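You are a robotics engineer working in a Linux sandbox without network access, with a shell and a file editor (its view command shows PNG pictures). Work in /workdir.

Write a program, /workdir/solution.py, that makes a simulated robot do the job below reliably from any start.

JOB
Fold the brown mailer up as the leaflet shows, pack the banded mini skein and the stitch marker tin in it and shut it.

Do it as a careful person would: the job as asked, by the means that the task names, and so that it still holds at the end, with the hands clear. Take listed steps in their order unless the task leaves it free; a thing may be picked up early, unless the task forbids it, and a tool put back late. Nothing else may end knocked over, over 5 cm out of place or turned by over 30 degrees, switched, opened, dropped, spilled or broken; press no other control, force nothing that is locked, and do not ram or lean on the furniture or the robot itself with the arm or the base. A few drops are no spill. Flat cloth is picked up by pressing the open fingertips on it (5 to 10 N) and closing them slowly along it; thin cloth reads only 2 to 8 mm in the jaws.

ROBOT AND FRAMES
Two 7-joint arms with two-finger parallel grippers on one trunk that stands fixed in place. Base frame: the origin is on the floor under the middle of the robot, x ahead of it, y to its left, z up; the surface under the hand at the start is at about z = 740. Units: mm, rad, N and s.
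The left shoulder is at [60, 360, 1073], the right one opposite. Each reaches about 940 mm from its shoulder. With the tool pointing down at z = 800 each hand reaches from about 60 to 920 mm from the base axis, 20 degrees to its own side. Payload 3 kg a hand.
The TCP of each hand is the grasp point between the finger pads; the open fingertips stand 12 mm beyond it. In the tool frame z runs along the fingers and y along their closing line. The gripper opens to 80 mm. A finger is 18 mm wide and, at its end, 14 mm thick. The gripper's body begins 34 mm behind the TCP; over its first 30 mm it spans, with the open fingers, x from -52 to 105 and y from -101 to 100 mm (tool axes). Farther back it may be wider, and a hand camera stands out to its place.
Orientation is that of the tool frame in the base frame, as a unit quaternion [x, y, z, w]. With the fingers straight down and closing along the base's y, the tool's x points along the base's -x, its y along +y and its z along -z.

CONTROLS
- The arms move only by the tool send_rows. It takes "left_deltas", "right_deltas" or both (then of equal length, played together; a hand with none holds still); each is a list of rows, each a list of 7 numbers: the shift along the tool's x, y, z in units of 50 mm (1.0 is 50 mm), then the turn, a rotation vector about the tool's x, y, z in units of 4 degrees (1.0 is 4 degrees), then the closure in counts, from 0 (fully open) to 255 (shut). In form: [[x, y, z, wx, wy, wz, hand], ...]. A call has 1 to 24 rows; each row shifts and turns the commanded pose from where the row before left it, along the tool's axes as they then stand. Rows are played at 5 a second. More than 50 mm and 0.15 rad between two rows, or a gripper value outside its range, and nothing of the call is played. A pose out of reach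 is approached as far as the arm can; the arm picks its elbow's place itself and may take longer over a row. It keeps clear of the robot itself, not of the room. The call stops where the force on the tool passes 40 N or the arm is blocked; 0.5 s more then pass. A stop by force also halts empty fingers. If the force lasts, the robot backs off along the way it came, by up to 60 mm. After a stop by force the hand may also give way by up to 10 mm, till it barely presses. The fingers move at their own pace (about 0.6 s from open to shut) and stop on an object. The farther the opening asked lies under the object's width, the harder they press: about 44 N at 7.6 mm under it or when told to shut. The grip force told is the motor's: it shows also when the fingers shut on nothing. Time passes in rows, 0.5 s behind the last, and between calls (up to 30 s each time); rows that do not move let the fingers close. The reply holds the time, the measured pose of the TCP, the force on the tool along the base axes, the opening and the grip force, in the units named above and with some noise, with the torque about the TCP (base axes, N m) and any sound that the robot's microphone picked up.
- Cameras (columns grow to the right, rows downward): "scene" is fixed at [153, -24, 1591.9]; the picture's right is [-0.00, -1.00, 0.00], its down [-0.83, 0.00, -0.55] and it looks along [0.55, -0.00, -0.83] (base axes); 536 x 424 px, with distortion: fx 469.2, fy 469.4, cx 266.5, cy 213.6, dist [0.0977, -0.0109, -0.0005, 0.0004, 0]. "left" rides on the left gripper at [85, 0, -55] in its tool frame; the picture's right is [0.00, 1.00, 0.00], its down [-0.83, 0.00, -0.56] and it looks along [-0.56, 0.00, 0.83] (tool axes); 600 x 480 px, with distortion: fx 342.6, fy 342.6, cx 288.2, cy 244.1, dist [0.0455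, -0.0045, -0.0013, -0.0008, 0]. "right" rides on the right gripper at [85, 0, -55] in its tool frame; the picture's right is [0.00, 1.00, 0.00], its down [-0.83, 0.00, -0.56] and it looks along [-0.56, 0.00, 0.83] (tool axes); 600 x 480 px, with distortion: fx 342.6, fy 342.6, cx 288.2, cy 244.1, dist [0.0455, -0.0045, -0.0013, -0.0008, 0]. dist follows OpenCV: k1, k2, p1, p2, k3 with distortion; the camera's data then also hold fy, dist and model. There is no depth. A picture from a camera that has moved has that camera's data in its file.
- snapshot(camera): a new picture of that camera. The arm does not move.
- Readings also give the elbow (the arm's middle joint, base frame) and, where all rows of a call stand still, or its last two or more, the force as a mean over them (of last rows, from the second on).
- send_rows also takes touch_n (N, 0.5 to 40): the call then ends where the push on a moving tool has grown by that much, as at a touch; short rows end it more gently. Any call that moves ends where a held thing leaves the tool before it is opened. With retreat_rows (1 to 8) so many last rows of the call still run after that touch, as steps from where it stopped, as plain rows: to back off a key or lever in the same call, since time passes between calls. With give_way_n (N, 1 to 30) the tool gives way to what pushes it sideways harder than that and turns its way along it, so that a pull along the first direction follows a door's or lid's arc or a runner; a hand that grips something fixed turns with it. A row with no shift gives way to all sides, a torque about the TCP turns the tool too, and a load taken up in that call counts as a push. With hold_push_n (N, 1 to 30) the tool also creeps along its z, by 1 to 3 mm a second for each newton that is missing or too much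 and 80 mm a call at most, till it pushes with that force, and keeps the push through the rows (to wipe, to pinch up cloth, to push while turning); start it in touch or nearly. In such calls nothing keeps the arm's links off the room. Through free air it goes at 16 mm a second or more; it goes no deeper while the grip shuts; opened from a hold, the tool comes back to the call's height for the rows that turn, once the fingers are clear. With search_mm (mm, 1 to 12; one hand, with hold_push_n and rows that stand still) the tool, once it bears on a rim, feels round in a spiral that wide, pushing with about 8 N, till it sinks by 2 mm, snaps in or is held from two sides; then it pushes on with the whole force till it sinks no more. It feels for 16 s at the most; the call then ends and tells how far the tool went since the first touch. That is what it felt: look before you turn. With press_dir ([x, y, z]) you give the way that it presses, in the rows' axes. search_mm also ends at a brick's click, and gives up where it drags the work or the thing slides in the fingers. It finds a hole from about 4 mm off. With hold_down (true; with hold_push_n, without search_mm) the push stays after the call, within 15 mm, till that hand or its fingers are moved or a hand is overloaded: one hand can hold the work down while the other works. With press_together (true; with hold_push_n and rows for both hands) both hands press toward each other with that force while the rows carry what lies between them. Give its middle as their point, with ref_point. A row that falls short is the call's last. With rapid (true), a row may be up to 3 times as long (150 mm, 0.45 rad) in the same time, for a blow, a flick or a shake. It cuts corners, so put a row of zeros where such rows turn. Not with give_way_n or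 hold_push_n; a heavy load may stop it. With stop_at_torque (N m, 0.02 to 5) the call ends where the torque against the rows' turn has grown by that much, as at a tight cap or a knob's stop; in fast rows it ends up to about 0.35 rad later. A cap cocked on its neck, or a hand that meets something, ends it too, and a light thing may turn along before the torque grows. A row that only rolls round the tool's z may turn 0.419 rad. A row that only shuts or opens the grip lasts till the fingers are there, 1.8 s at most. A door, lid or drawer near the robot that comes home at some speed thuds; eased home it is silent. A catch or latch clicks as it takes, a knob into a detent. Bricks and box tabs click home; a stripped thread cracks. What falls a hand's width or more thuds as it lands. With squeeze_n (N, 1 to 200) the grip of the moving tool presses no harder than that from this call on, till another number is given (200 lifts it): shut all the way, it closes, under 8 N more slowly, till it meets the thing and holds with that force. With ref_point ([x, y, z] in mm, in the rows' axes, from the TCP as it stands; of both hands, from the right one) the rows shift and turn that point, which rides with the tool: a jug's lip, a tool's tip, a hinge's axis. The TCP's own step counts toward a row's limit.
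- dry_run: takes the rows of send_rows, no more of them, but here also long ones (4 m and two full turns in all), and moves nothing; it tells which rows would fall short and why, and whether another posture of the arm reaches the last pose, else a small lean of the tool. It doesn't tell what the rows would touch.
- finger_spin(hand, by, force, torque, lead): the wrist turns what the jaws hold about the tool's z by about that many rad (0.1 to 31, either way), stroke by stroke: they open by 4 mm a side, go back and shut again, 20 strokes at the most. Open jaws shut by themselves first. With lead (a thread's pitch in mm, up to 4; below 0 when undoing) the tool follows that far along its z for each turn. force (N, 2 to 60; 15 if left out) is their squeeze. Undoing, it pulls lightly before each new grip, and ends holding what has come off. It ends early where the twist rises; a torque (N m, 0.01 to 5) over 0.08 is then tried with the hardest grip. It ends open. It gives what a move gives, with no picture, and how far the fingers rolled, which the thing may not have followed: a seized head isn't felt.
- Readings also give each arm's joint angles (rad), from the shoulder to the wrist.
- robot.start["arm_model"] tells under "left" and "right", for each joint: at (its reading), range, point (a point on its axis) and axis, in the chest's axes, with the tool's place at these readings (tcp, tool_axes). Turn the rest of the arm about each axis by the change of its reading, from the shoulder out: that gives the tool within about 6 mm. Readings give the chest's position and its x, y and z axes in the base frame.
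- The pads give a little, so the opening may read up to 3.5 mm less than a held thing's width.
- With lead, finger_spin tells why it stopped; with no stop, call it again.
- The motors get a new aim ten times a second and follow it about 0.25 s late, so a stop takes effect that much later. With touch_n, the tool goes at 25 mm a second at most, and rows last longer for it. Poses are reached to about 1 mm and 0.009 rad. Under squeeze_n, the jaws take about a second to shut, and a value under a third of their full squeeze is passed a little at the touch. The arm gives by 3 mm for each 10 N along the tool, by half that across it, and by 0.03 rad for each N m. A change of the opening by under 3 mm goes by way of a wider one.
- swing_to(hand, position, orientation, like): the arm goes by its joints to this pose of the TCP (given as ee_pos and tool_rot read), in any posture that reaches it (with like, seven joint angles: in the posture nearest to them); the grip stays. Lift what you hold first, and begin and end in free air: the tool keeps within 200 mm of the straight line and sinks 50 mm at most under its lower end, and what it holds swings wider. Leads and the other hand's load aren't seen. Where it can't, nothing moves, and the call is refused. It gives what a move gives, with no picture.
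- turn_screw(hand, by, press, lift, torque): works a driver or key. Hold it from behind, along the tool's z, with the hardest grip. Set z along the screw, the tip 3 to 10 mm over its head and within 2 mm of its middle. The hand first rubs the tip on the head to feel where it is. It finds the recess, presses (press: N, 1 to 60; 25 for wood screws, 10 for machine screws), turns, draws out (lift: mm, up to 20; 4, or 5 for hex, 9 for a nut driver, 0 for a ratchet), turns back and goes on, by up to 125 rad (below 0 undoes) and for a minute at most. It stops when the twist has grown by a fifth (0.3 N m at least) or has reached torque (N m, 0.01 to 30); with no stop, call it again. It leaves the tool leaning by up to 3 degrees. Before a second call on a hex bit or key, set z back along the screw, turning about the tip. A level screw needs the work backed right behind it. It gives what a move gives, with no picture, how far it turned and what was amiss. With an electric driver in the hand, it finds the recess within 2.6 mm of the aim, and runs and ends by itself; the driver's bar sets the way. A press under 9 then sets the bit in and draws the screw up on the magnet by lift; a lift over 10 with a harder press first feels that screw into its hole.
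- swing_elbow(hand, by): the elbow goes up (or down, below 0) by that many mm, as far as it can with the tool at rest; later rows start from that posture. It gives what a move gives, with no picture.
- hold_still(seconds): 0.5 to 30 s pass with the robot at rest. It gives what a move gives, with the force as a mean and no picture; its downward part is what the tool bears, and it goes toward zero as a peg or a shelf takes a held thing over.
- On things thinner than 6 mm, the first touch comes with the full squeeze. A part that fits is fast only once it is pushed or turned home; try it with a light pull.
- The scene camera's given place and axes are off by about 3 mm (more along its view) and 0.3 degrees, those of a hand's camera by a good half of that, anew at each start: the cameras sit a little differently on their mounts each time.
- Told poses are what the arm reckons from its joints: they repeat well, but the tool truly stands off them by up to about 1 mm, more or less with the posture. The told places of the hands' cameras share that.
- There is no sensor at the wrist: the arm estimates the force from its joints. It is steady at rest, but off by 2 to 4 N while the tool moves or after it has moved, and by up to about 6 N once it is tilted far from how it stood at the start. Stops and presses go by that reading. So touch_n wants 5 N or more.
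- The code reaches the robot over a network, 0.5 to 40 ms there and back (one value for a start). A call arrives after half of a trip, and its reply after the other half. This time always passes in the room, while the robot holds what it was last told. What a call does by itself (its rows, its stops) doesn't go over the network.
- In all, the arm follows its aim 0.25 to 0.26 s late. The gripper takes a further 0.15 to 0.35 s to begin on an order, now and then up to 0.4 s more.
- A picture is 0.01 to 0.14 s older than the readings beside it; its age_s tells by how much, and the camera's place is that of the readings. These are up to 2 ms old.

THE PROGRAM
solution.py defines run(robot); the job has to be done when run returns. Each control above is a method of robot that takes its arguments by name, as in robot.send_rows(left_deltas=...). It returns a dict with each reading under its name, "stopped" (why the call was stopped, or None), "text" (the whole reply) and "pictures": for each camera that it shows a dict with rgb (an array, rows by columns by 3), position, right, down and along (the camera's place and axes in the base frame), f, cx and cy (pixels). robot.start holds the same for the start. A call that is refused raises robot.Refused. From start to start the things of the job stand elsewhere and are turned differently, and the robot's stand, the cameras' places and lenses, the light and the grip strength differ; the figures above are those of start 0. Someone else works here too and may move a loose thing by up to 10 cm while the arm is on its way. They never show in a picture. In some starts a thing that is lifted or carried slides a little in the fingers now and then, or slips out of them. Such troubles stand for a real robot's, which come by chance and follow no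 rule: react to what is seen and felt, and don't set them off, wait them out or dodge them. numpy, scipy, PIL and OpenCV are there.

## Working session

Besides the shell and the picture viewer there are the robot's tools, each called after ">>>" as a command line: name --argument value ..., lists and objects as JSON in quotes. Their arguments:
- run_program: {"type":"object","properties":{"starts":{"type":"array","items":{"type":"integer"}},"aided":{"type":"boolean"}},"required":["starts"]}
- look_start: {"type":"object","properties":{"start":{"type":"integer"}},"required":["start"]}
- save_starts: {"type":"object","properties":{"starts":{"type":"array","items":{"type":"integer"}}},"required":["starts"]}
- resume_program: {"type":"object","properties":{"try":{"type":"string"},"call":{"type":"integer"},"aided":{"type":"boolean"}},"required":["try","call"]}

Start 0 reads:
time: 0.0
left_ee_pos: [651.5, 236.7, 1022.0]
left_tool_rot: [0.0, 1.0, 0.0, 0.0]
left_wrist_force: [0.0, 0.0, 0.0]
left_moment: [0.0, 0.0, 0.0]
left_width: 79.9
left_gripper_force: 0.2
left_joint angles: [0.122, 0.215, 0.087, 1.92, -0.023, 1.009, 0.22]
left_elbow: [206.1, 335.2, 1363.9]
right_ee_pos: [628.6, -246.0, 1058.8]
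right_tool_rot: [0.0, 1.0, 0.0, 0.0]
right_wrist_force: [0.0, 0.0, 0.0]
right_moment: [0.0, 0.0, 0.0]
right_width: 79.9
right_gripper_force: 0.0
right_joint angles: [0.115, 0.108, 0.084, 1.965, -0.01, 1.068, 0.206]
right_elbow: [174.0, -340.1, 1378.1]
chest position: [0.0, -0.0, 1073.0]
chest axes: [[1.0, -0.0002, 0.0], [0.0002, 1.0, 0.0], [0.0, 0.0, 1.0]]
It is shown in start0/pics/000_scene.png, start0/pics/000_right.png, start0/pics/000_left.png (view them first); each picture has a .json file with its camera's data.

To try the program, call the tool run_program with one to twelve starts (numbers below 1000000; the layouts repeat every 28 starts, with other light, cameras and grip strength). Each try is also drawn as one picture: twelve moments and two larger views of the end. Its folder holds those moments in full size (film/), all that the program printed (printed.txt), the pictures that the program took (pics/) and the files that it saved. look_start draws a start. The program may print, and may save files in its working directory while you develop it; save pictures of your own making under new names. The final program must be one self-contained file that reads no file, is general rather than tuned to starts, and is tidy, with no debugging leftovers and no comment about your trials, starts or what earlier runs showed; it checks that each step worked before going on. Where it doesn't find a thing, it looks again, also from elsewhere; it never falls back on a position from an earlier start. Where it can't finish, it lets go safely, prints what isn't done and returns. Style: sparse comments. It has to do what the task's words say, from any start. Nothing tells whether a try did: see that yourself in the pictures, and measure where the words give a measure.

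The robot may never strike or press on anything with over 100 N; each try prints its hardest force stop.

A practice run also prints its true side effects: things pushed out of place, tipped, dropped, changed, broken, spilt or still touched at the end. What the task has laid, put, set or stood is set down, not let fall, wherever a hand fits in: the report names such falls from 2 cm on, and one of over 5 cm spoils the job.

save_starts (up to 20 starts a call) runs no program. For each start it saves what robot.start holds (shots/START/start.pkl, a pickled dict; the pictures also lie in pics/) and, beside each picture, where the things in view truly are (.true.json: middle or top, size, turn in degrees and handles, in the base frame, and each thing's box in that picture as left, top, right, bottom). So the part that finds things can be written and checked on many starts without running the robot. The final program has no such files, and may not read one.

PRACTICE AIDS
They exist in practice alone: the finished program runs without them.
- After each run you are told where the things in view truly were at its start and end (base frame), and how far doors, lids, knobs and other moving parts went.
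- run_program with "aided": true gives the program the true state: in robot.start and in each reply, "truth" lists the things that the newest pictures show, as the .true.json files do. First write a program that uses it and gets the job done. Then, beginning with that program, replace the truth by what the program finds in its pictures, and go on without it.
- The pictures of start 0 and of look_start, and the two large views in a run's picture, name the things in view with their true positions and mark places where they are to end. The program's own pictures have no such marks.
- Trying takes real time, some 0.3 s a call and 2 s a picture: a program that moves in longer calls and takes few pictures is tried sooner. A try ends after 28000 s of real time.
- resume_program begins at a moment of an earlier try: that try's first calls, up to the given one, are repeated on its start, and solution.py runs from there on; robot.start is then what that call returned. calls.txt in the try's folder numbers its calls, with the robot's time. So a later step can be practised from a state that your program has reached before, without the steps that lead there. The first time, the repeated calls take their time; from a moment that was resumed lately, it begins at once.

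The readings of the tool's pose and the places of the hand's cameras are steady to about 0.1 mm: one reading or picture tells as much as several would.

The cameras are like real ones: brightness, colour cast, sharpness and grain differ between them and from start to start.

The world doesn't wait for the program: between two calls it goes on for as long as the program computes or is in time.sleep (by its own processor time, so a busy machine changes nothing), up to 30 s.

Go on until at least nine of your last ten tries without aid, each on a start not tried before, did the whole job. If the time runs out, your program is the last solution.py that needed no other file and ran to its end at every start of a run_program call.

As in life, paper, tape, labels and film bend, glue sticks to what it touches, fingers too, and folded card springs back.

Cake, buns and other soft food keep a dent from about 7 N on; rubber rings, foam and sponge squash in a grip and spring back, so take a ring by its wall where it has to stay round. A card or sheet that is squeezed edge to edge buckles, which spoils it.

```bash
cd /workdir; ls -laR . | head -50; cat start0/pics/*.json; nproc; python3 -V
```

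```text
.:
total 16
drwxr-xr-x  4 agent agent 4096 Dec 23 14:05 .
drwxr-xr-x 22 root  root  4096 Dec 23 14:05 ..
drwxr-xr-x  2 agent agent 4096 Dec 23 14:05 pics
drwxr-xr-x  3 agent agent 4096 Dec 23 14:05 start0

./pics:
total 8
drwxr-xr-x 2 agent agent 4096 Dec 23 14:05 .
drwxr-xr-x 4 agent agent 4096 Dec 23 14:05 ..

./start0:
total 12
drwxr-xr-x 3 agent agent 4096 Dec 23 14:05 .
drwxr-xr-x 4 agent agent 4096 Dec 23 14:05 ..
drwxr-xr-x 2 agent agent 4096 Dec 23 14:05 pics

./start0/pics:
total 1072
drwxr-xr-x 2 agent agent   4096 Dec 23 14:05 .
drwxr-xr-x 3 agent agent   4096 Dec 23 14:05 ..
-rw-r--r-- 1 agent agent    272 Jan  1  1970 000_left.json
-rw-r--r-- 1 agent agent 346772 Jan  1  1970 000_left.png
-rw-r--r-- 1 agent agent    276 Jan  1  1970 000_right.json
-rw-r--r-- 1 agent agent 366462 Jan  1  1970 000_right.png
-rw-r--r-- 1 agent agent    269 Jan  1  1970 000_scene.json
-rw-r--r-- 1 agent agent 358833 Jan  1  1970 000_scene.png
{"position": [566.9, 237.8, 1077.2], "right": [0.002, 1.0, -0.0016], "down": [0.827, -0.0008, 0.5621], "along": [0.5621, -0.0024, -0.827], "f": 342.6, "cx": 288.2, "cy": 244.1, "fy": 342.6, "dist": [0.0455, -0.0045, -0.0013, -0.0008, 0], "model": "radial", "age_s": 0.022}{"position": [544.1, -246.8, 1113.5], "right": [0.0019, 1.0, -0.0015], "down": [0.8267, -0.0007, 0.5627], "along": [0.5627, -0.0022, -0.8267], "f": 342.6, "cx": 288.2, "cy": 244.1, "fy": 342.6, "dist": [0.0455, -0.0045, -0.0013, -0.0008, 0], "model": "radial", "age_s": 0.028}{"position": [153.0, -24.0, 1591.9], "right": [-0.0036, -1.0, 0.0], "down": [-0.8325, 0.003, -0.554], "along": [0.554, -0.002, -0.8325], "f": 469.2, "cx": 266.5, "cy": 213.6, "fy": 469.4, "dist": [0.0977, -0.0109, -0.0005, 0.0004, 0], "model": "radial", "age_s": 0.061}2
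Python 3.13.15
```

View /workdir/start0/pics/000_scene.png

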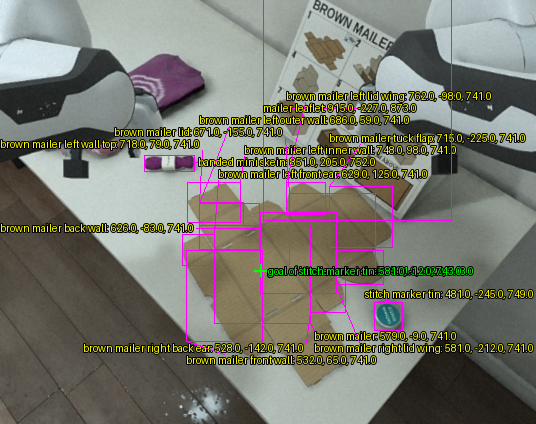

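View /workdir/start0/pics/000_right.png

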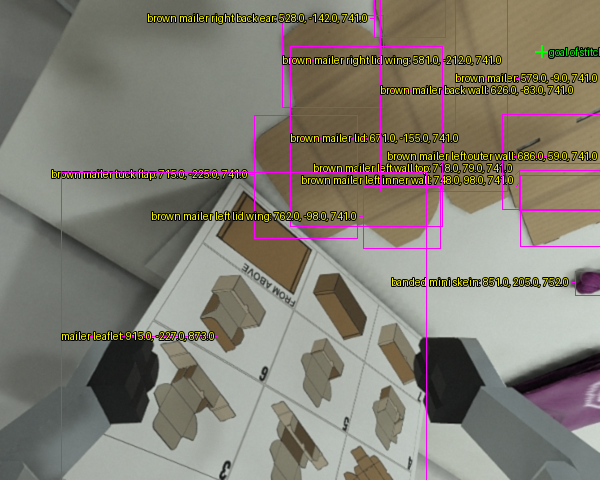

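View /workdir/start0/pics/000_left.png

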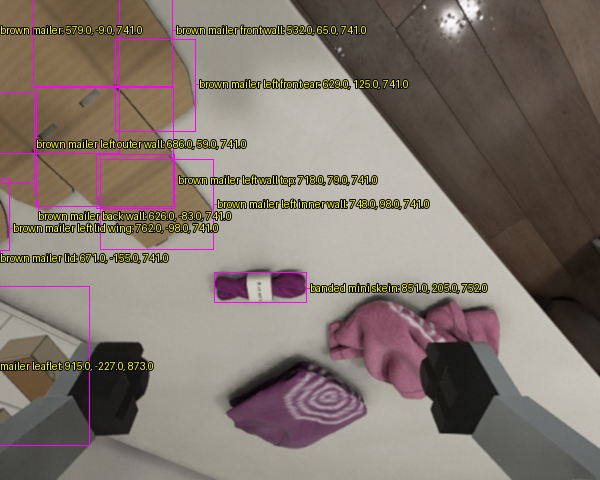

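>>> save_starts --starts '[0,1,2,3,4,5,6,7,8,9,10,11,12,13,14,15,16,17,18,19]'

```text
shots/0: start.pkl, pics/000_scene.true.json, pics/000_right.true.json, pics/000_left.true.json
shots/1: start.pkl, pics/000_scene.true.json, pics/000_right.true.json, pics/000_left.true.json
shots/2: start.pkl, pics/000_scene.true.json, pics/000_right.true.json, pics/000_left.true.json
shots/3: start.pkl, pics/000_scene.true.json, pics/000_right.true.json, pics/000_left.true.json
shots/4: start.pkl, pics/000_scene.true.json, pics/000_right.true.json, pics/000_left.true.json
shots/5: start.pkl, pics/000_scene.true.json, pics/000_right.true.json, pics/000_left.true.json
shots/6: start.pkl, pics/000_scene.true.json, pics/000_right.true.json, pics/000_left.true.json
shots/7: start.pkl, pics/000_scene.true.json, pics/000_right.true.json, pics/000_left.true.json
shots/8: start.pkl, pics/000_scene.true.json, pics/000_right.true.json, pics/000_left.true.json
shots/9: start.pkl, pics/000_scene.true.json, pics/000_right.true.json, pics/000_left.true.json
shots/10: start.pkl, pics/000_scene.true.json, pics/000_right.true.json, pics/000_left.true.json
shots/11: start.pkl, pics/000_scene.true.json, pics/000_right.true.json, pics/000_left.true.json
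shots/12: start.pkl, pics/000_scene.true.json, pics/000_right.true.json, pics/000_left.true.json
shots/13: start.pkl, pics/000_scene.true.json, pics/000_right.true.json, pics/000_left.true.json
shots/14: start.pkl, pics/000_scene.true.json, pics/000_right.true.json, pics/000_left.true.json
shots/15: start.pkl, pics/000_scene.true.json, pics/000_right.true.json, pics/000_left.true.json
shots/16: start.pkl, pics/000_scene.true.json, pics/000_right.true.json, pics/000_left.true.json
shots/17: start.pkl, pics/000_scene.true.json, pics/000_right.true.json, pics/000_left.true.json
shots/18: start.pkl, pics/000_scene.true.json, pics/000_right.true.json, pics/000_left.true.json
shots/19: start.pkl, pics/000_scene.true.json, pics/000_right.true.json, pics/000_left.true.json
```

```bash
cd /workdir; ls -R shots/0; cat shots/0/pics/*scene.true.json; free -g
```

```text
shots/0:
pics
start.pkl

shots/0/pics:
000_left.json
000_left.png
000_left.true.json
000_right.json
000_right.png
000_right.true.json
000_scene.json
000_scene.png
000_scene.true.json
{"time_s": 0.0, "things": [{"name": "brown mailer", "centre": [579.0, -9.0, 741.0], "size": [186.0, 108.0, 3.0], "yaw": -148.0, "tilt": 0, "foot_top_z": [740.0, 743.0], "box": [214, 225, 310, 323]}, {"name": "banded mini skein", "centre": [851.0, 205.0, 752.0], "size": [110.0, 35.0, 24.0], "yaw": 93.0, "tilt": 0, "foot_top_z": [740.0, 764.0], "box": [144, 155, 194, 171]}, {"name": "brown mailer inside", "top": [581.0, -12.0, 743.0], "size": [142.0, 81.0], "yaw": -148.0}, {"name": "stitch marker tin", "centre": [481.0, -245.0, 749.0], "size": [48.0, 48.0, 18.0], "yaw": -168.0, "tilt": 0, "foot_top_z": [740.0, 758.0], "box": [374, 302, 402, 330]}, {"name": "brown mailer left front ear", "centre": [629.0, 125.0, 741.0], "handles": [[647.0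, 131.0, 741.0]], "moves": "turns", "axis": [0.53, -0.85, 0.0], "pivot": [608.0, 114.0, 741.0], "now": -0.0, "shut_open": [90.0, 0.0], "box": [182, 234, 214, 265]}, {"name": "brown mailer right lid wing", "centre": [581.0, -212.0, 741.0], "handles": [[565.0, -234.0, 741.0]], "moves": "turns", "axis": [-0.53, 0.85, 0.0], "pivot": [601.0, -198.0, 741.0], "now": 0.0, "shut_open": [90.0, 0.0], "box": [335, 250, 383, 284]}, {"name": "brown mailer left inner wall", "centre": [748.0, 98.0, 741.0], "handles": [[770.0, 111.0, 741.0]], "moves": "turns", "axis": [0.53, -0.85, 0.0], "pivot": [720.0, 80.0, 741.0], "now": 0.0, "shut_open": [90.0, 0.0], "box": [187, 182, 240, 222]}, {"name": "brown mailer left wall top", "centre": [718.0, 79.0, 741.0], "moves": "turns", "axis": [0.53, -0.85, 0.0], "pivot": [715.0, 77.0, 741.0], "now": 0.0, "shut_open": [90.0, 0.0], "box": [199, 202, 243, 225]}, {"name": "brown mailer tuck flap", "centre": [715.0, -225.0, 741.0], "handles": [[727.0, -244.0, 741.0]], "moves": "turns", "axis": [-0.85, -0.53, 0.0], "pivot": [699.0, -199.0, 741.0], "now": -0.0, "shut_open": [90.0, 0.0], "box": [329, 186, 392, 247]}, {"name": "brown mailer lid", "centre": [671.0, -155.0, 741.0], "moves": "turns", "axis": [-0.85, -0.53, 0.0], "pivot": [643.0, -111.0, 741.0], "now": -0.0, "shut_open": [90.0, 0.0], "box": [289, 193, 375, 273]}, {"name": "brown mailer left outer wall", "centre": [686.0, 59.0, 741.0], "moves": "turns", "axis": [0.53, -0.85, 0.0], "pivot": [658.0, 41.0, 741.0], "now": -0.0, "shut_open": [90.0, 0.0], "box": [199, 203, 259, 249]}, {"name": "brown mailer right back ear", "centre": [528.0, -142.0, 741.0], "handles": [[511.0, -148.0, 741.0]], "moves": "turns", "axis": [-0.53, 0.85, 0.0], "pivot": [550.0, -131.0, 741.0], "now": 0.0, "shut_open": [90.0,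 0.0], "box": [310, 277, 345, 312]}, {"name": "brown mailer front wall", "centre": [532.0, 65.0, 741.0], "moves": "turns", "axis": [0.85, 0.53, 0.0], "pivot": [550.0, 37.0, 741.0], "now": 0.0, "shut_open": [90.0, 0.0], "box": [186, 250, 262, 341]}, {"name": "brown mailer back wall", "centre": [626.0, -83.0, 741.0], "moves": "turns", "axis": [-0.85, -0.53, 0.0], "pivot": [608.0, -54.0, 741.0], "now": -0.0, "shut_open": [90.0, 0.0], "box": [260, 212, 336, 293]}, {"name": "mailer leaflet", "centre": [915.0, -227.0, 873.0], "size": [420.0, 193.0, 265.0], "yaw": -135.0, "tilt": 0, "foot_top_z": [740.0, 1005.0], "box": [263, -5, 451, 220]}, {"name": "brown mailer left lid wing", "centre": [762.0, -98.0, 741.0], "handles": [[788.0, -93.0, 741.0]], "moves": "turns", "axis": [0.53, -0.85, 0.0], "pivot": [740.0, -110.0, 741.0], "now": 0.0, "shut_open": [90.0, 0.0], "box": [286, 182, 325, 214]}]}               total        used        free      shared  buff/cache   available
Mem:               3           0           3           0           0           3
Swap:              0           0           0
```

>>> save_starts --starts '[20,21,22,23,24,25,26,27,28,29]'

```text
shots/20: start.pkl, pics/000_scene.true.json, pics/000_right.true.json, pics/000_left.true.json
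shots/21: start.pkl, pics/000_scene.true.json, pics/000_right.true.json, pics/000_left.true.json
shots/22: start.pkl, pics/000_scene.true.json, pics/000_right.true.json, pics/000_left.true.json
shots/23: start.pkl, pics/000_scene.true.json, pics/000_right.true.json, pics/000_left.true.json
shots/24: start.pkl, pics/000_scene.true.json, pics/000_right.true.json, pics/000_left.true.json
shots/25: start.pkl, pics/000_scene.true.json, pics/000_right.true.json, pics/000_left.true.json
shots/26: start.pkl, pics/000_scene.true.json, pics/000_right.true.json, pics/000_left.true.json
shots/27: start.pkl, pics/000_scene.true.json, pics/000_right.true.json, pics/000_left.true.json
shots/28: start.pkl, pics/000_scene.true.json, pics/000_right.true.json, pics/000_left.true.json
shots/29: start.pkl, pics/000_scene.true.json, pics/000_right.true.json, pics/000_left.true.json
```

```bash
cd /workdir; cat > t0.py <<'E'
import pickle,json,glob,numpy as np
from PIL import Image
s=pickle.load(open('shots/0/start.pkl','rb'))
for k,v in s.items():
    if k!='pictures': print(k,v)
print({k:(v if k!='rgb' else v.shape) for k,v in s['pictures']['left'].items()})
for i in range(30):
    T={}
    for f in glob.glob(f'shots/{i}/pics/*.true.json'):
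        for t in json.load(open(f))['things']: T[t['name']]=t
    print(i,end=' ')
    for n in ['brown mailer','banded mini skein','stitch marker tin','mailer leaflet']:
        t=T.get(n)
        print((t['centre'],t['size'],t['yaw']) if t else None,end=' | ')
    print([n for n in T if 'mailer' not in n and n not in ['banded mini skein','stitch marker tin']])
for k in range(3):
    im=Image.new('RGB',(536*4,424*3))
    for j in range(12):
        i=k*12+j
        if i<30: im.paste(Image.open(f'shots/{i}/pics/000_scene.png'),(536*(j%4),424*(j//4)))
    im.save(f'pics/m{k}.png')
E
python3 t0.py | sed 's/\.0\b//g'
```

```text
stopped None
text time: 0
left_ee_pos: [651.5, 236.7, 1022]
left_tool_rot: [0, 1, 0, 0]
left_wrist_force: [0, 0, 0]
left_moment: [0, 0, 0]
left_width: 79.9
left_gripper_force: 0.2
left_joint angles: [0.122, 0.215, 0.087, 1.92, -0.023, 1.009, 0.22]
left_elbow: [206.1, 335.2, 1363.9]
right_ee_pos: [628.6, -246, 1058.8]
right_tool_rot: [0, 1, 0, 0]
right_wrist_force: [0, 0, 0]
right_moment: [0, 0, 0]
right_width: 79.9
right_gripper_force: 0
right_joint angles: [0.115, 0.108, 0.084, 1.965, -0.01, 1.068, 0.206]
right_elbow: [174, -340.1, 1378.1]
chest position: [0, -0, 1073]
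chest axes: [[1, -0.0002, 0], [0.0002, 1, 0], [0, 0, 1]]
time 0
left_ee_pos [651.5, 236.7, 1022]
left_tool_rot [0, 1, 0, 0]
left_wrist_force [0, 0, 0]
left_moment [0, 0, 0]
left_width 79.9
left_gripper_force 0.2
left_joint angles [0.122, 0.215, 0.087, 1.92, -0.023, 1.009, 0.22]
left_elbow [206.1, 335.2, 1363.9]
right_ee_pos [628.6, -246, 1058.8]
right_tool_rot [0, 1, 0, 0]
right_wrist_force [0, 0, 0]
right_moment [0, 0, 0]
right_width 79.9
right_gripper_force 0
right_joint angles [0.115, 0.108, 0.084, 1.965, -0.01, 1.068, 0.206]
right_elbow [174, -340.1, 1378.1]
chest position [0, -0, 1073]
chest axes [[1, -0.0002, 0], [0.0002, 1, 0], [0, 0, 1]]
arm_model {'left': {'at': [0.12252, 0.21415, 0.08744, 1.92056, -0.02182, 1.0081, 0.21904], 'range': [[-2.86234, 2.86234], [-1.72788, 1.72788], [-2.86234, 2.86234], [0.10472, 3.03687], [-2.86234, 2.86234], [-0.57596, 3.12414], [-3.64774, 2.07694]], 'point': [[60, 360, 0], [60, 360, 0], [126.7, 351.8, 308.8], [205.5, 334.8, 291.3], [565.8, 256.2, 156.1], [565.8, 256.2, 156.1], [651.6, 237.1, 49]], 'axis': [[0, 0, -1], [0.1222, 0.9925, 0], [-0.211, 0.026, -0.9771], [0.2064, 0.9783, -0.0186], [-0.8253, 0.1843, 0.5338], [0.2178, 0.976, -0.0001], [0.0005, 0, 1]], 'slides': [False, False, False, False, False, False, False], 'tcp': [651.6, 237.1, -51], 'tool_axes': [[-1, 0.0005, 0.0005], [0.0005, 1, 0], [-0.0005, 0, -1]]}, 'right': {'at': [0.11589, 0.10751, 0.08447, 1.96594, -0.0103, 1.06849, 0.20508], 'range': [[-2.86234, 2.86234], [-1.72788, 1.72788], [-2.86234, 2.86234], [0.10472, 3.03687], [-2.86234, 2.86234], [-0.57596, 3.12414], [-3.64774, 2.07694]], 'point': [[60, -360, 0], [60, -360, 0], [93.7, -356.1, 314.2], [174, -339.7, 305.4], [542.6, -264, 192.8], [542.6, -264, 192.8], [628.8, -246.1, 85.8]], 'axis': [[0, 0, 1], [-0.1156, 0.9933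, 0], [0.1065, 0.0124, 0.9942], [-0.1986, 0.98, 0.0091], [0.8582, 0.1783, -0.4814], [-0.2034, 0.9791, 0], [0, 0, -1]], 'slides': [False, False, False, False, False, False, False], 'tcp': [628.8, -246.1, -14.2], 'tool_axes': [[-1, 0.0002, 0], [0.0002, 1, 0], [0, 0, -1]]}}
{'position': array([ 566.9,  237.8, 1077.2]), 'right': array([ 0.002 ,  1.    , -0.0016]), 'down': array([ 8.270e-01, -8.000e-04,  5.621e-01]), 'along': array([ 0.5621, -0.0024, -0.827 ]), 'f': 342.6, 'cx': 288.2, 'cy': 244.1, 'fy': 342.6, 'dist': array([ 0.0455, -0.0045, -0.0013, -0.0008,  0.    ]), 'model': 'radial', 'age_s': 0.022, 'rgb': (480, 600, 3)}
0 ([579, -9, 741], [186, 108, 3], -148) | ([851, 205, 752], [110, 35, 24], 93) | ([481, -245, 749], [48, 48, 18], -168) | ([915, -227, 873], [420, 193, 265], -135) | []
1 ([622, 98, 741], [186, 108, 3], -135) | ([867, 324, 752], [110, 35, 24], 120) | ([538, -152, 749], [48, 48, 18], 73) | None | []
2 ([529, -101, 741], [186, 108, 3], -166) | ([795, 111, 752], [110, 35, 24], -84) | ([371, -267, 749], [48, 48, 18], -104) | None | []
3 ([547, -39, 741], [186, 108, 3], -96) | ([528, 254, 752], [110, 35, 24], 178) | ([652, -283, 749], [48, 48, 18], 158) | None | []
4 ([440, 86, 741], [186, 108, 3], -94) | ([376, 385, 752], [110, 35, 24], -9) | ([503, -252, 749], [48, 48, 18], 150) | None | []
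5 ([569, -4, 741], [186, 108, 3], -112) | ([791, 233, 752], [110, 35, 24], 112) | ([374, -194, 749], [48, 48, 18], -20) | ([862, -367, 873], [420, 193, 265], -135) | []
6 ([436, -5, 741], [186, 108, 3], -104) | ([365, 265, 752], [110, 35, 24], 109) | ([548, -237, 749], [48, 48, 18], 150) | None | ['folded toddler t-shirt']
7 ([659, -144, 741], [186, 108, 3], 122) | ([882, 65, 752], [110, 35, 24], -137) | ([368, -337, 749], [48, 48, 18], 52) | None | []
8 ([429, 339, 741], [186, 108, 3], -91) | ([571, 609, 752], [110, 35, 24], 75) | ([538, 140, 749], [48, 48, 18], -126) | None | []
9 ([480, 45, 741], [186, 108, 3], 37) | ([624, 271, 752], [110, 35, 24], 9) | None | None | ['pink toddler t-shirt', 'folded toddler t-shirt']
10 ([411, 291, 741], [186, 108, 3], -53) | ([412, 589, 752], [110, 35, 24], -20) | ([389, 12, 749], [48, 48, 18], 51) | ([792, 218, 873], [420, 193, 265], -91) | []
11 ([601, -38, 741], [186, 108, 3], -19) | ([780, 256, 752], [110, 35, 24], -46) | ([366, -315, 749], [48, 48, 18], -62) | None | []
12 ([485, 24, 741], [186, 108, 3], -131) | ([382, 272, 752], [110, 35, 24], 139) | ([432, -263, 749], [48, 48, 18], -127) | None | []
13 ([685, 53, 741], [186, 108, 3], 100) | ([837, 222, 752], [110, 35, 24], 70) | ([406, -172, 749], [48, 48, 18], 131) | ([875, -252, 873], [420, 193, 265], -137) | []
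14 ([610, -8, 741], [186, 108, 3], -137) | ([751, 282, 752], [110, 35, 24], -16) | ([561, -301, 749], [48, 48, 18], -149) | None | []
15 ([569, -26, 741], [186, 108, 3], -132) | ([824, 67, 752], [110, 35, 24], -109) | ([532, -251, 749], [48, 48, 18], -83) | None | []
16 ([601, -8, 741], [186, 108, 3], -145) | ([797, 259, 752], [110, 35, 24], 124) | ([421, -228, 749], [48, 48, 18], -130) | ([938, -260, 873], [420, 193, 265], -134) | []
17 ([562, -142, 741], [186, 108, 3], -156) | ([847, 32, 752], [110, 35, 24], -63) | ([314, -255, 749], [48, 48, 18], 8) | None | []
18 ([407, -76, 741], [186, 108, 3], -114) | ([643, 253, 752], [110, 35, 24], -144) | ([433, -323, 749], [48, 48, 18], -76) | None | []
19 ([560, -138, 741], [186, 108, 3], -46) | ([636, 141, 752], [110, 35, 24], -55) | ([349, -221, 749], [48, 48, 18], 142) | None | []
20 ([605, 14, 741], [186, 108, 3], -133) | ([871, 212, 752], [110, 35, 24], -46) | ([367, -235, 749], [48, 48, 18], 20) | ([944, -252, 873], [420, 193, 265], -138) | []
21 ([448, 319, 741], [186, 108, 3], -60) | ([392, 658, 752], [110, 35, 24], 38) | ([613, 5, 749], [48, 48, 18], 104) | None | []
22 ([532, 30, 741], [186, 108, 3], -29) | ([449, 350, 752], [110, 35, 24], 85) | ([475, -300, 749], [48, 48, 18], 66) | None | []
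23 ([509, 68, 741], [186, 108, 3], -83) | ([630, 311, 752], [110, 35, 24], 154) | ([525, -258, 749], [48, 48, 18], 112) | None | ['folded toddler t-shirt', 'pink toddler t-shirt']
24 ([547, -104, 741], [186, 108, 3], -166) | ([827, 85, 752], [110, 35, 24], -93) | ([316, -321, 749], [48, 48, 18], -131) | None | []
25 ([642, 58, 741], [186, 108, 3], -165) | ([840, 354, 752], [110, 35, 24], 66) | ([535, -246, 749], [48, 48, 18], 104) | ([913, -213, 873], [420, 193, 265], -131) | []
26 ([510, -36, 741], [186, 108, 3], -33) | ([556, 307, 752], [110, 35, 24], 177) | ([433, -315, 749], [48, 48, 18], -133) | None | ['folded toddler t-shirt']
27 ([535, -109, 741], [186, 108, 3], -112) | ([793, 150, 752], [110, 35, 24], 133) | ([324, -184, 749], [48, 48, 18], -124) | None | []
28 ([579, -9, 741], [186, 108, 3], -148) | ([851, 205, 752], [110, 35, 24], 93) | ([481, -245, 749], [48, 48, 18], -168) | None | []
29 ([622, 98, 741], [186, 108, 3], -135) | ([867, 324, 752], [110, 35, 24], 120) | ([538, -152, 749], [48, 48, 18], 73) | None | []
```

View /workdir/pics/m0.png

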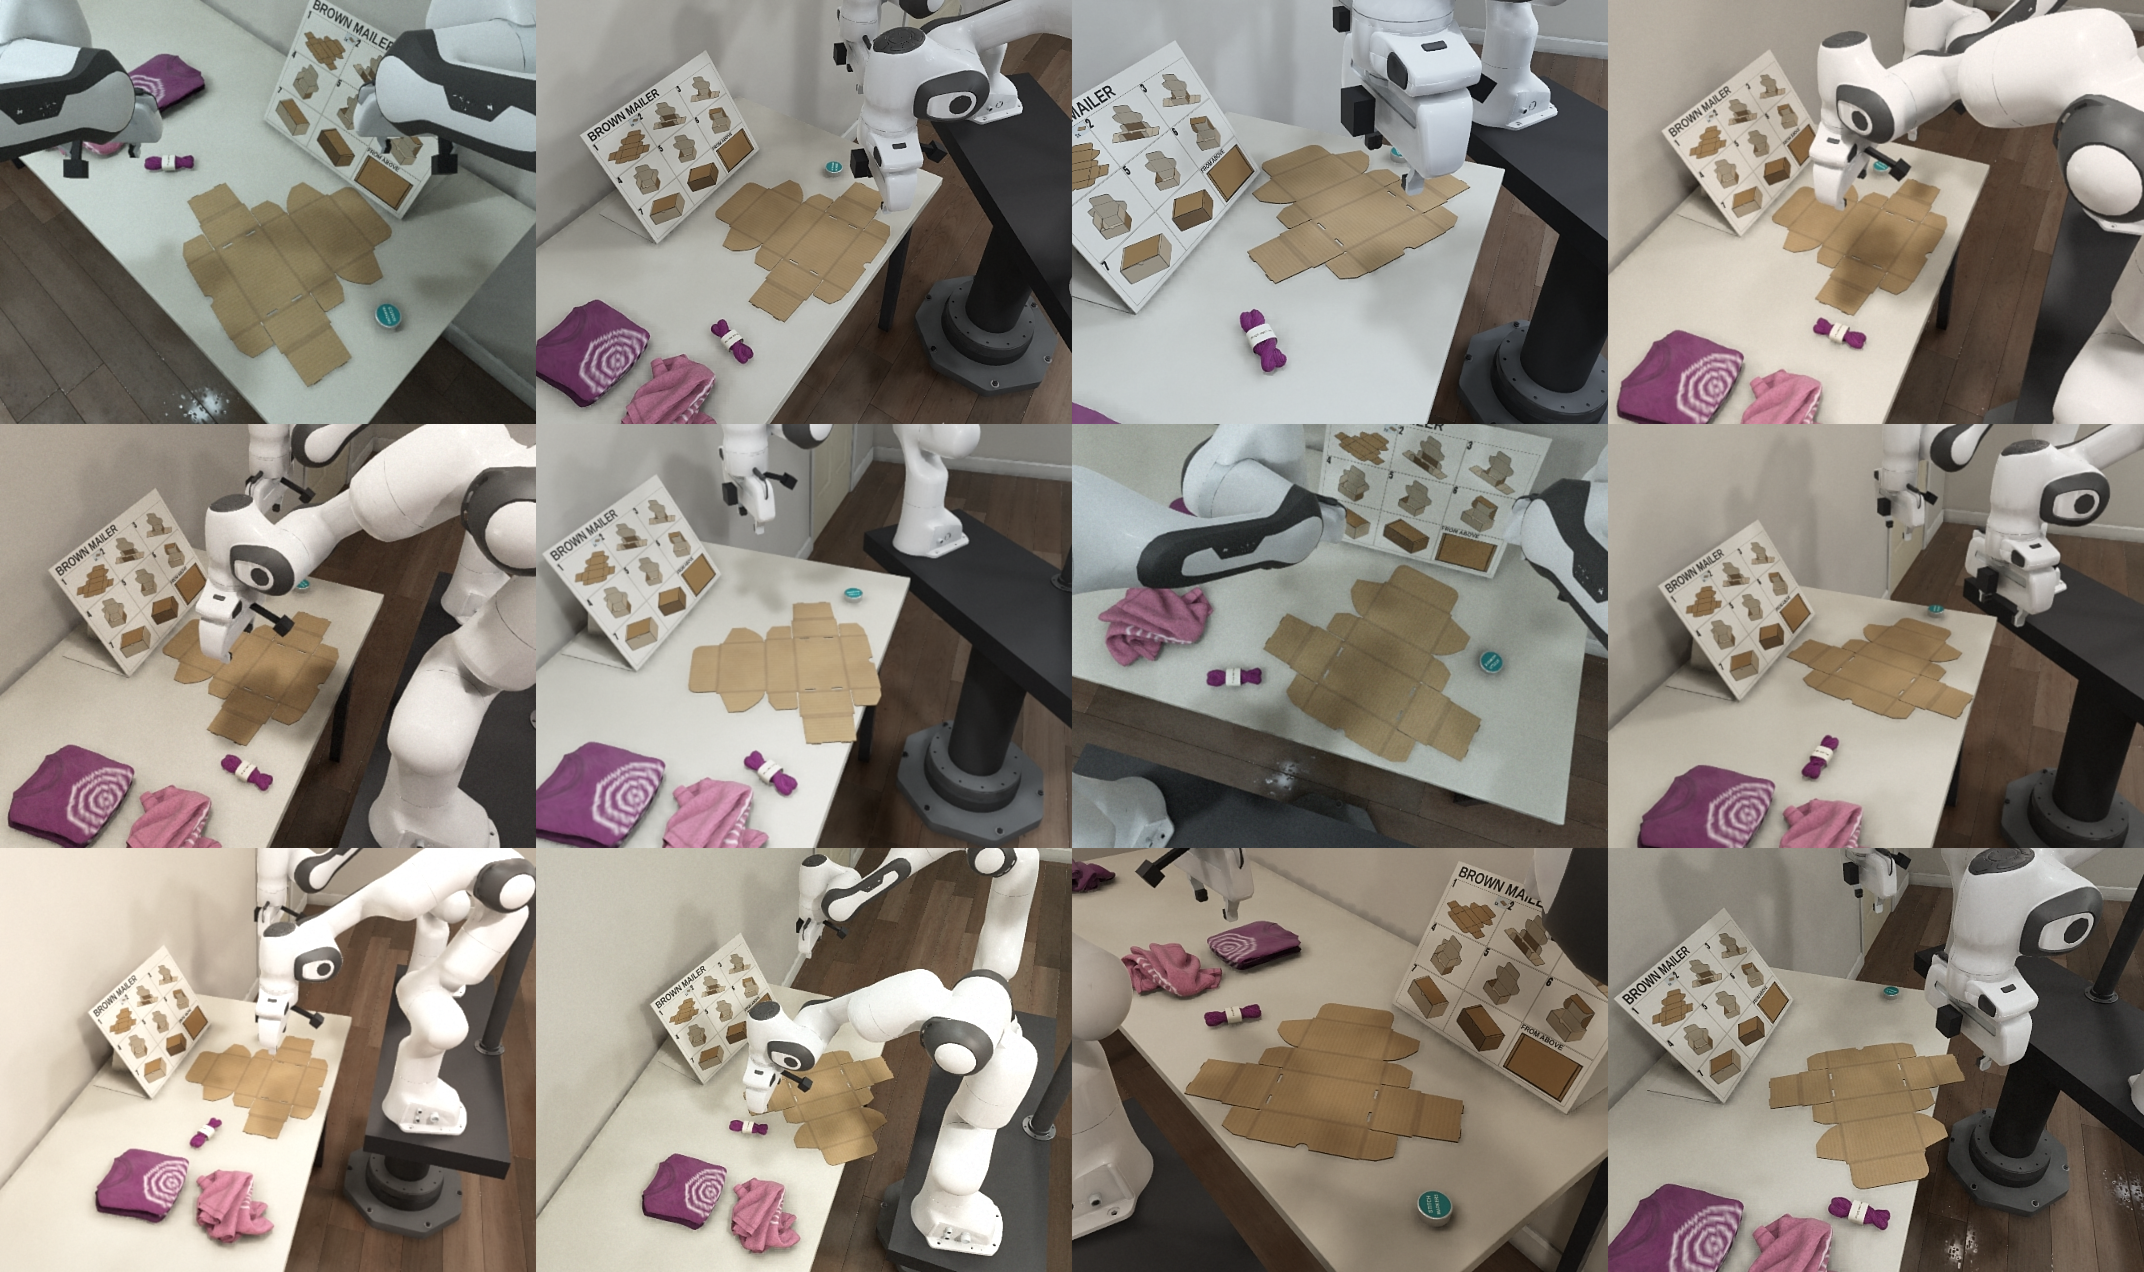

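View /workdir/pics/m1.png

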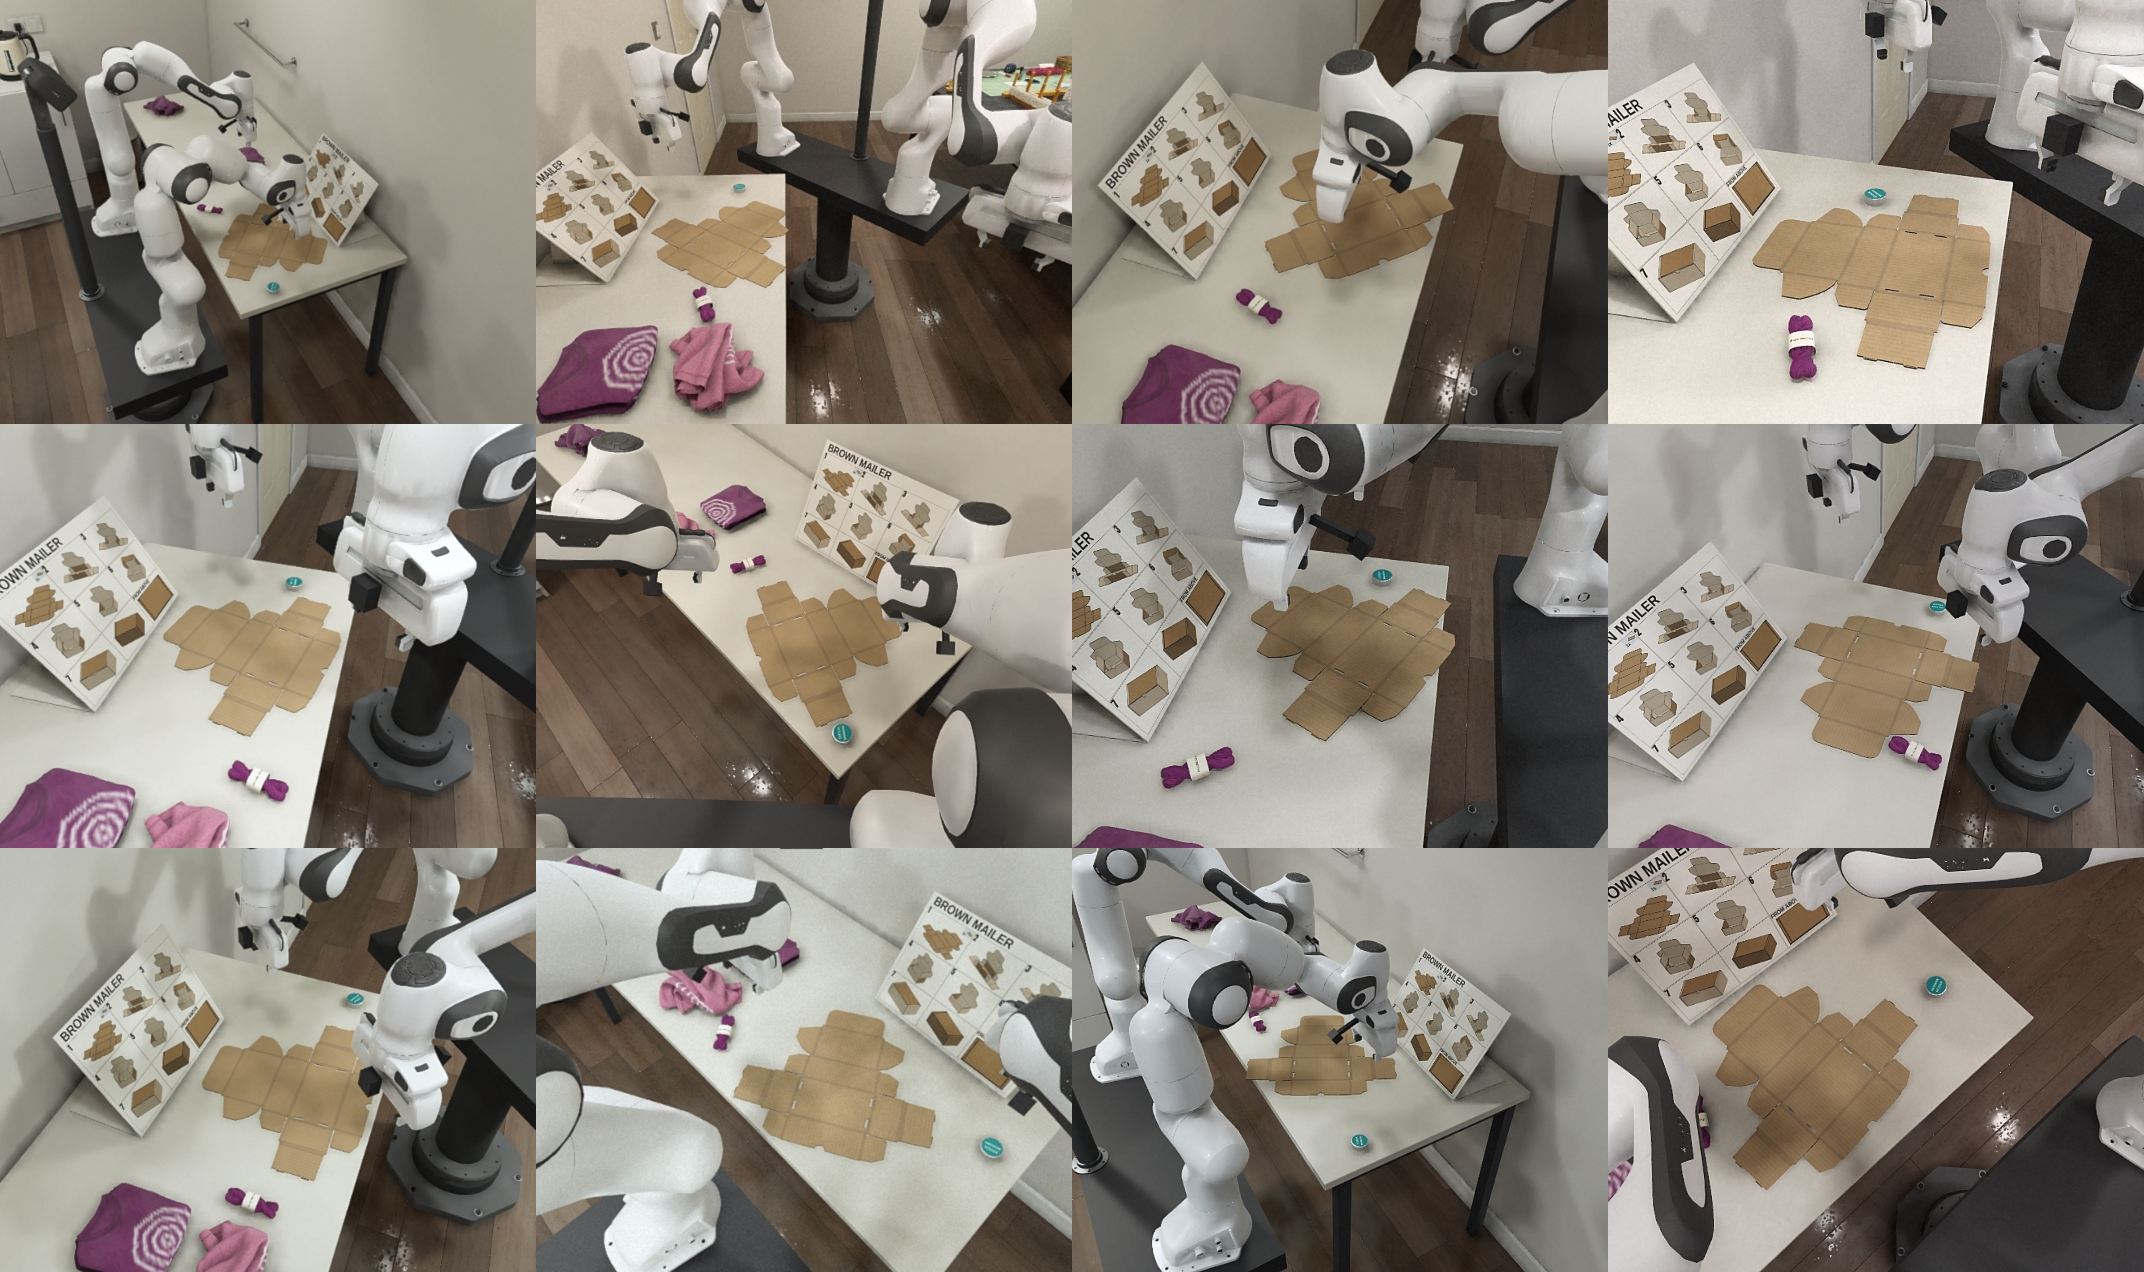

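```bash
cd /workdir; mkdir -p dev; cat > dev/base.py <<'E'
import time
import numpy as np
import cv2
from scipy.spatial.transform import Rotation as Rot

A = np.array
UP = A([0., 0., 1.])


def unit(v):
    v = A(v, float)
    return v / np.linalg.norm(v)


def frame(z, y):
    z = unit(z)
    y = unit(A(y, float) - z * np.dot(y, z))
    return np.column_stack([np.cross(y, z), y, z])


class Bot:
    def __init__(self, robot):
        self.r = robot
        self.last = robot.start
        self.grip = {h: int(np.clip(round(255 * (1 - robot.start[h + '_width'] / 80)), 0, 255)) for h in ('left', 'right')}

    def pose(self, h):
        return A(self.last[h + '_ee_pos'], float), Rot.from_quat(self.last[h + '_tool_rot']).as_matrix()

    def swing(self, h, p, R, **k):
        self.last = self.r.swing_to(hand=h, position=list(map(float, p)), orientation=list(map(float, Rot.from_matrix(R).as_quat())), **k)
        return self.last
E
cat > dev/e1.py <<'E'

def look_from(b, h, cam, target, right):
    along = unit(A(target, float) - cam)
    right = unit(A(right, float) - along * np.dot(right, along))
    down = np.cross(along, right)
    C = np.column_stack([right, down, along])
    Ct = np.column_stack([[0, 1, 0], unit([-.827, 0, -.562]), unit([-.562, 0, .827])])
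    R = C @ Ct.T
    p = cam - R @ A([85, 0, -55.])
    try:
        r = b.swing(h, p, R)
        print(r['text'])
    except b.r.Refused as e:
        print('refused', e); return
    b.r.snapshot(camera=h)

def run(robot):
    b = Bot(robot)
    for t in robot.start['truth']: print(t)
    r = robot.send_rows(left_deltas=[[0,0,0,0,0,0,0]]*2)
    print(r.keys(), r['text'], r['pictures'].keys())
    n = unit([-1, 1, 0]); rt = A([-1, -1, 0.])/2**.5
    c = A([880, -192, 873.])
    nn = unit(n * .85 + UP * .53); up = np.cross(nn, rt)
    if up[2] < 0: up = -up
    b.swing('left', [450, 500, 1100], b.pose('left')[1])
    for dx, dy, d in [(0, 0, 330), (-110, 55, 190), (100, 55, 190), (100, -50, 190), (-110, -50, 190)]:
        t = c + rt * dx + up * dy
        look_from(b, 'right', t + unit(nn + .4*UP) * d, t, -rt)
E
cat dev/base.py dev/e1.py > solution.py
```

```text
(no output)
```

>>> run_program --starts '[0]' --aided true

```text
start 0: the program ran to its end; ended at 8 s after 10 calls; force stops 0; side effects: none; picture: runs/003_start0/film.png
truly, at the start (base frame, mm): brown mailer middle [579.0, -9.0, 741.0], turned -148.0 degrees; banded mini skein middle [851.0, 205.0, 752.0], turned 93.0 degrees; brown mailer inside top [581.0, -12.0, 743.0], turned -148.0 degrees; stitch marker tin middle [481.0, -245.0, 749.0], turned -168.0 degrees; brown mailer left front ear middle [629.0, 125.0, 741.0], turned to -0.0 degrees (shut 90.0, open 0.0); brown mailer right lid wing middle [581.0, -212.0, 741.0], turned to 0.0 degrees (shut 90.0, open 0.0); brown mailer left inner wall middle [748.0, 98.0, 741.0], turned to 0.0 degrees (shut 90.0, open 0.0); brown mailer left wall top middle [718.0, 79.0, 741.0], turned to 0.0 degrees (shut 90.0, open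 0.0); brown mailer tuck flap middle [715.0, -225.0, 741.0], turned to -0.0 degrees (shut 90.0, open 0.0); brown mailer lid middle [671.0, -155.0, 741.0], turned to -0.0 degrees (shut 90.0, open 0.0); brown mailer left outer wall middle [686.0, 59.0, 741.0], turned to -0.0 degrees (shut 90.0, open 0.0); brown mailer right back ear middle [528.0, -142.0, 741.0], turned to 0.0 degrees (shut 90.0, open 0.0); brown mailer front wall middle [532.0, 65.0, 741.0], turned to 0.0 degrees (shut 90.0, open 0.0); brown mailer back wall middle [626.0, -83.0, 741.0], turned to -0.0 degrees (shut 90.0, open 0.0); mailer leaflet middle [915.0, -227.0, 873.0], turned -135.0 degrees; brown mailer left lid wing middle [762.0, -98.0, 741.0], turned to 0.0 degrees (shut 90.0, open 0.0)
truly, at the end (base frame, mm): brown mailer middle [579.0, -9.0, 741.0], turned -148.0 degrees; banded mini skein middle [851.0, 205.0, 752.0], turned 93.0 degrees; brown mailer inside top [581.0, -12.0, 743.0], turned -148.0 degrees; stitch marker tin middle [481.0, -245.0, 749.0], turned -168.0 degrees; mailer leaflet middle [915.0, -227.0, 873.0], turned -135.0 degrees; brown mailer tuck flap middle [715.0, -225.0, 741.0], turned to -0.0 degrees (shut 90.0, open 0.0); brown mailer lid middle [671.0, -155.0, 741.0], turned to -0.0 degrees (shut 90.0, open 0.0); brown mailer left lid wing middle [762.0, -98.0, 741.0], turned to 0.0 degrees (shut 90.0, open 0.0); brown mailer right lid wing middle [581.0, -212.0, 741.0], turned to 0.0 degrees (shut 90.0, open 0.0); brown mailer back wall middle [626.0, -83.0, 741.0], turned to -0.0 degrees (shut 90.0, open 0.0); brown mailer left back ear middle [721.0, -21.0, 741.0], turned to 0.0 degrees (shut 90.0, open 0.0); brown mailer right back ear middle [528.0,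 -142.0, 741.0], turned to 0.0 degrees (shut 90.0, open 0.0); brown mailer left outer wall middle [686.0, 59.0, 741.0], turned to -0.0 degrees (shut 90.0, open 0.0); brown mailer left wall top middle [718.0, 79.0, 741.0], turned to 0.0 degrees (shut 90.0, open 0.0); brown mailer left inner wall middle [748.0, 98.0, 741.0], turned to 0.0 degrees (shut 90.0, open 0.0); brown mailer right outer wall middle [471.0, -76.0, 741.0], turned to -0.0 degrees (shut 90.0, open 0.0)
truly, parts that move: brown mailer left front ear turns from 90 (shut) to 0 (open) degrees: -0 at the start, -0 to -0 on the way, -0 at the end; brown mailer right lid wing turns from 90 (shut) to 0 (open) degrees: 0 at the start, 0 to 0 on the way, 0 at the end; brown mailer left inner wall turns from 90 (shut) to 0 (open) degrees: 0 at the start, 0 to 0 on the way, 0 at the end; brown mailer left wall top turns from 90 (shut) to 0 (open) degrees: 0 at the start, 0 to 0 on the way, 0 at the end; brown mailer tuck flap turns from 90 (shut) to 0 (open) degrees: -0 at the start, -0 to -0 on the way, -0 at the end; brown mailer lid turns from 90 (shut) to 0 (open) degrees: -0 at the start, -0 to -0 on the way, -0 at the end; brown mailer left outer wall turns from 90 (shut) to 0 (open) degrees: -0 at the start, -0 to -0 on the way, -0 at the end; brown mailer right back ear turns from 90 (shut) to 0 (open) degrees: 0 at the start, 0 to 0 on the way, 0 at the end
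_joint angles: [0.115, 0.108, 0.084, 1.965, -0.01, 1.068, 0.206]
right_elbow: [174.0, -340.1, 1378.1]
left joints allow a turn about the tool's z of: [3.84, -1.92]
chest position: [0.0, -0.0, 1073.0]
chest axes: [[1.0, 0.0, 0.0], [0.0, 1.0, 0.0], [0.0, 0.0, 1.0]] dict_keys([])
time: 5.4
left_ee_pos: [449.9, 500.5, 1100.3]
left_tool_rot: [0.001, 1.0, 0.0, 0.0]
left_wrist_force: [1.1, -0.9, -0.9]
left_moment: [-0.07, 0.31, -0.13]
left_width: 79.9
left_gripper_force: 0.0
left_joint angles: [-0.374, -0.429, 0.026, 2.436, 0.01, 1.134, -0.356]
left_elbow: [8.0, 336.9, 1395.0]
right_ee_pos: [787.4, -99.9, 1074.6]
right_tool_rot: [0.382, 0.922, -0.027, 0.066]
right_wrist_force: [-0.7, -0.4, -0.2]
right_moment: [0.0, -0.16, -0.01]
right_width: 79.9
right_gripper_force: 0.0
right_joint angles: [0.44, 0.782, -0.12, 0.915, -0.047, 1.388, 1.15]
right_elbow: [318.0, -249.0, 1239.0]
chest position: [0.0, -0.0, 1073.0]
chest axes: [[1.0, 0.0001, 0.0], [-0.0001, 1.0, 0.0], [0.0, 0.0, 1.0]]
refused it found no way there; nothing moved
time: 6.8
left_ee_pos: [450.5, 499.3, 1100.3]
left_tool_rot: [0.001, 1.0, 0.0, 0.0]
left_wrist_force: [0.2, -0.1, 0.7]
left_moment: [-0.29, 0.15, -0.17]
left_width: 79.9
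left_gripper_force: 0.1
left_joint angles: [-0.372, -0.429, 0.026, 2.436, 0.012, 1.134, -0.356]
left_elbow: [8.0, 336.9, 1395.0]
right_ee_pos: [804.1, -257.9, 1017.5]
right_tool_rot: [0.381, 0.922, -0.026, 0.067]
right_wrist_force: [-1.1, -0.3, 0.2]
right_moment: [-0.13, -0.22, -0.1]
right_width: 79.9
right_gripper_force: 0.1
right_joint angles: [0.267, 0.656, -0.15, 1.281, -0.024, 1.122, 0.946]
right_elbow: [312.0, -304.0, 1273.0]
chest position: [0.0, -0.0, 1073.0]
chest axes: [[1.0, -0.0003, 0.0], [0.0003, 1.0, 0.0], [0.0, 0.0, 1.0]]
time: 8.0
left_ee_pos: [449.8, 500.0, 1100.3]
left_tool_rot: [0.001, 1.0, 0.0, 0.0]
left_wrist_force: [0.7, -0.4, 0.3]
left_moment: [-0.02, 0.4, 0.03]
left_width: 79.9
left_gripper_force: 0.1
left_joint angles: [-0.374, -0.429, 0.024, 2.436, 0.01, 1.134, -0.356]
left_elbow: [8.0, 336.9, 1395.0]
right_ee_pos: [764.6, -219.0, 928.6]
right_tool_rot: [0.382, 0.922, -0.026, 0.067]
right_wrist_force: [-0.4, -0.1, -0.1]
right_moment: [-0.1, -0.16, 0.0]
right_width: 79.9
right_gripper_force: 0.0
right_joint angles: [0.389, 0.639, -0.208, 1.555, 0.002, 0.878, 1.011]
right_elbow: [301.0, -280.0, 1277.9]
chest position: [-0.1, -0.0, 1073.0]
chest axes: [[1.0, 0.0, 0.0001], [0.0, 1.0, 0.0], [-0.0001, 0.0, 1.0]]
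refused it found no way there; nothing moved
```

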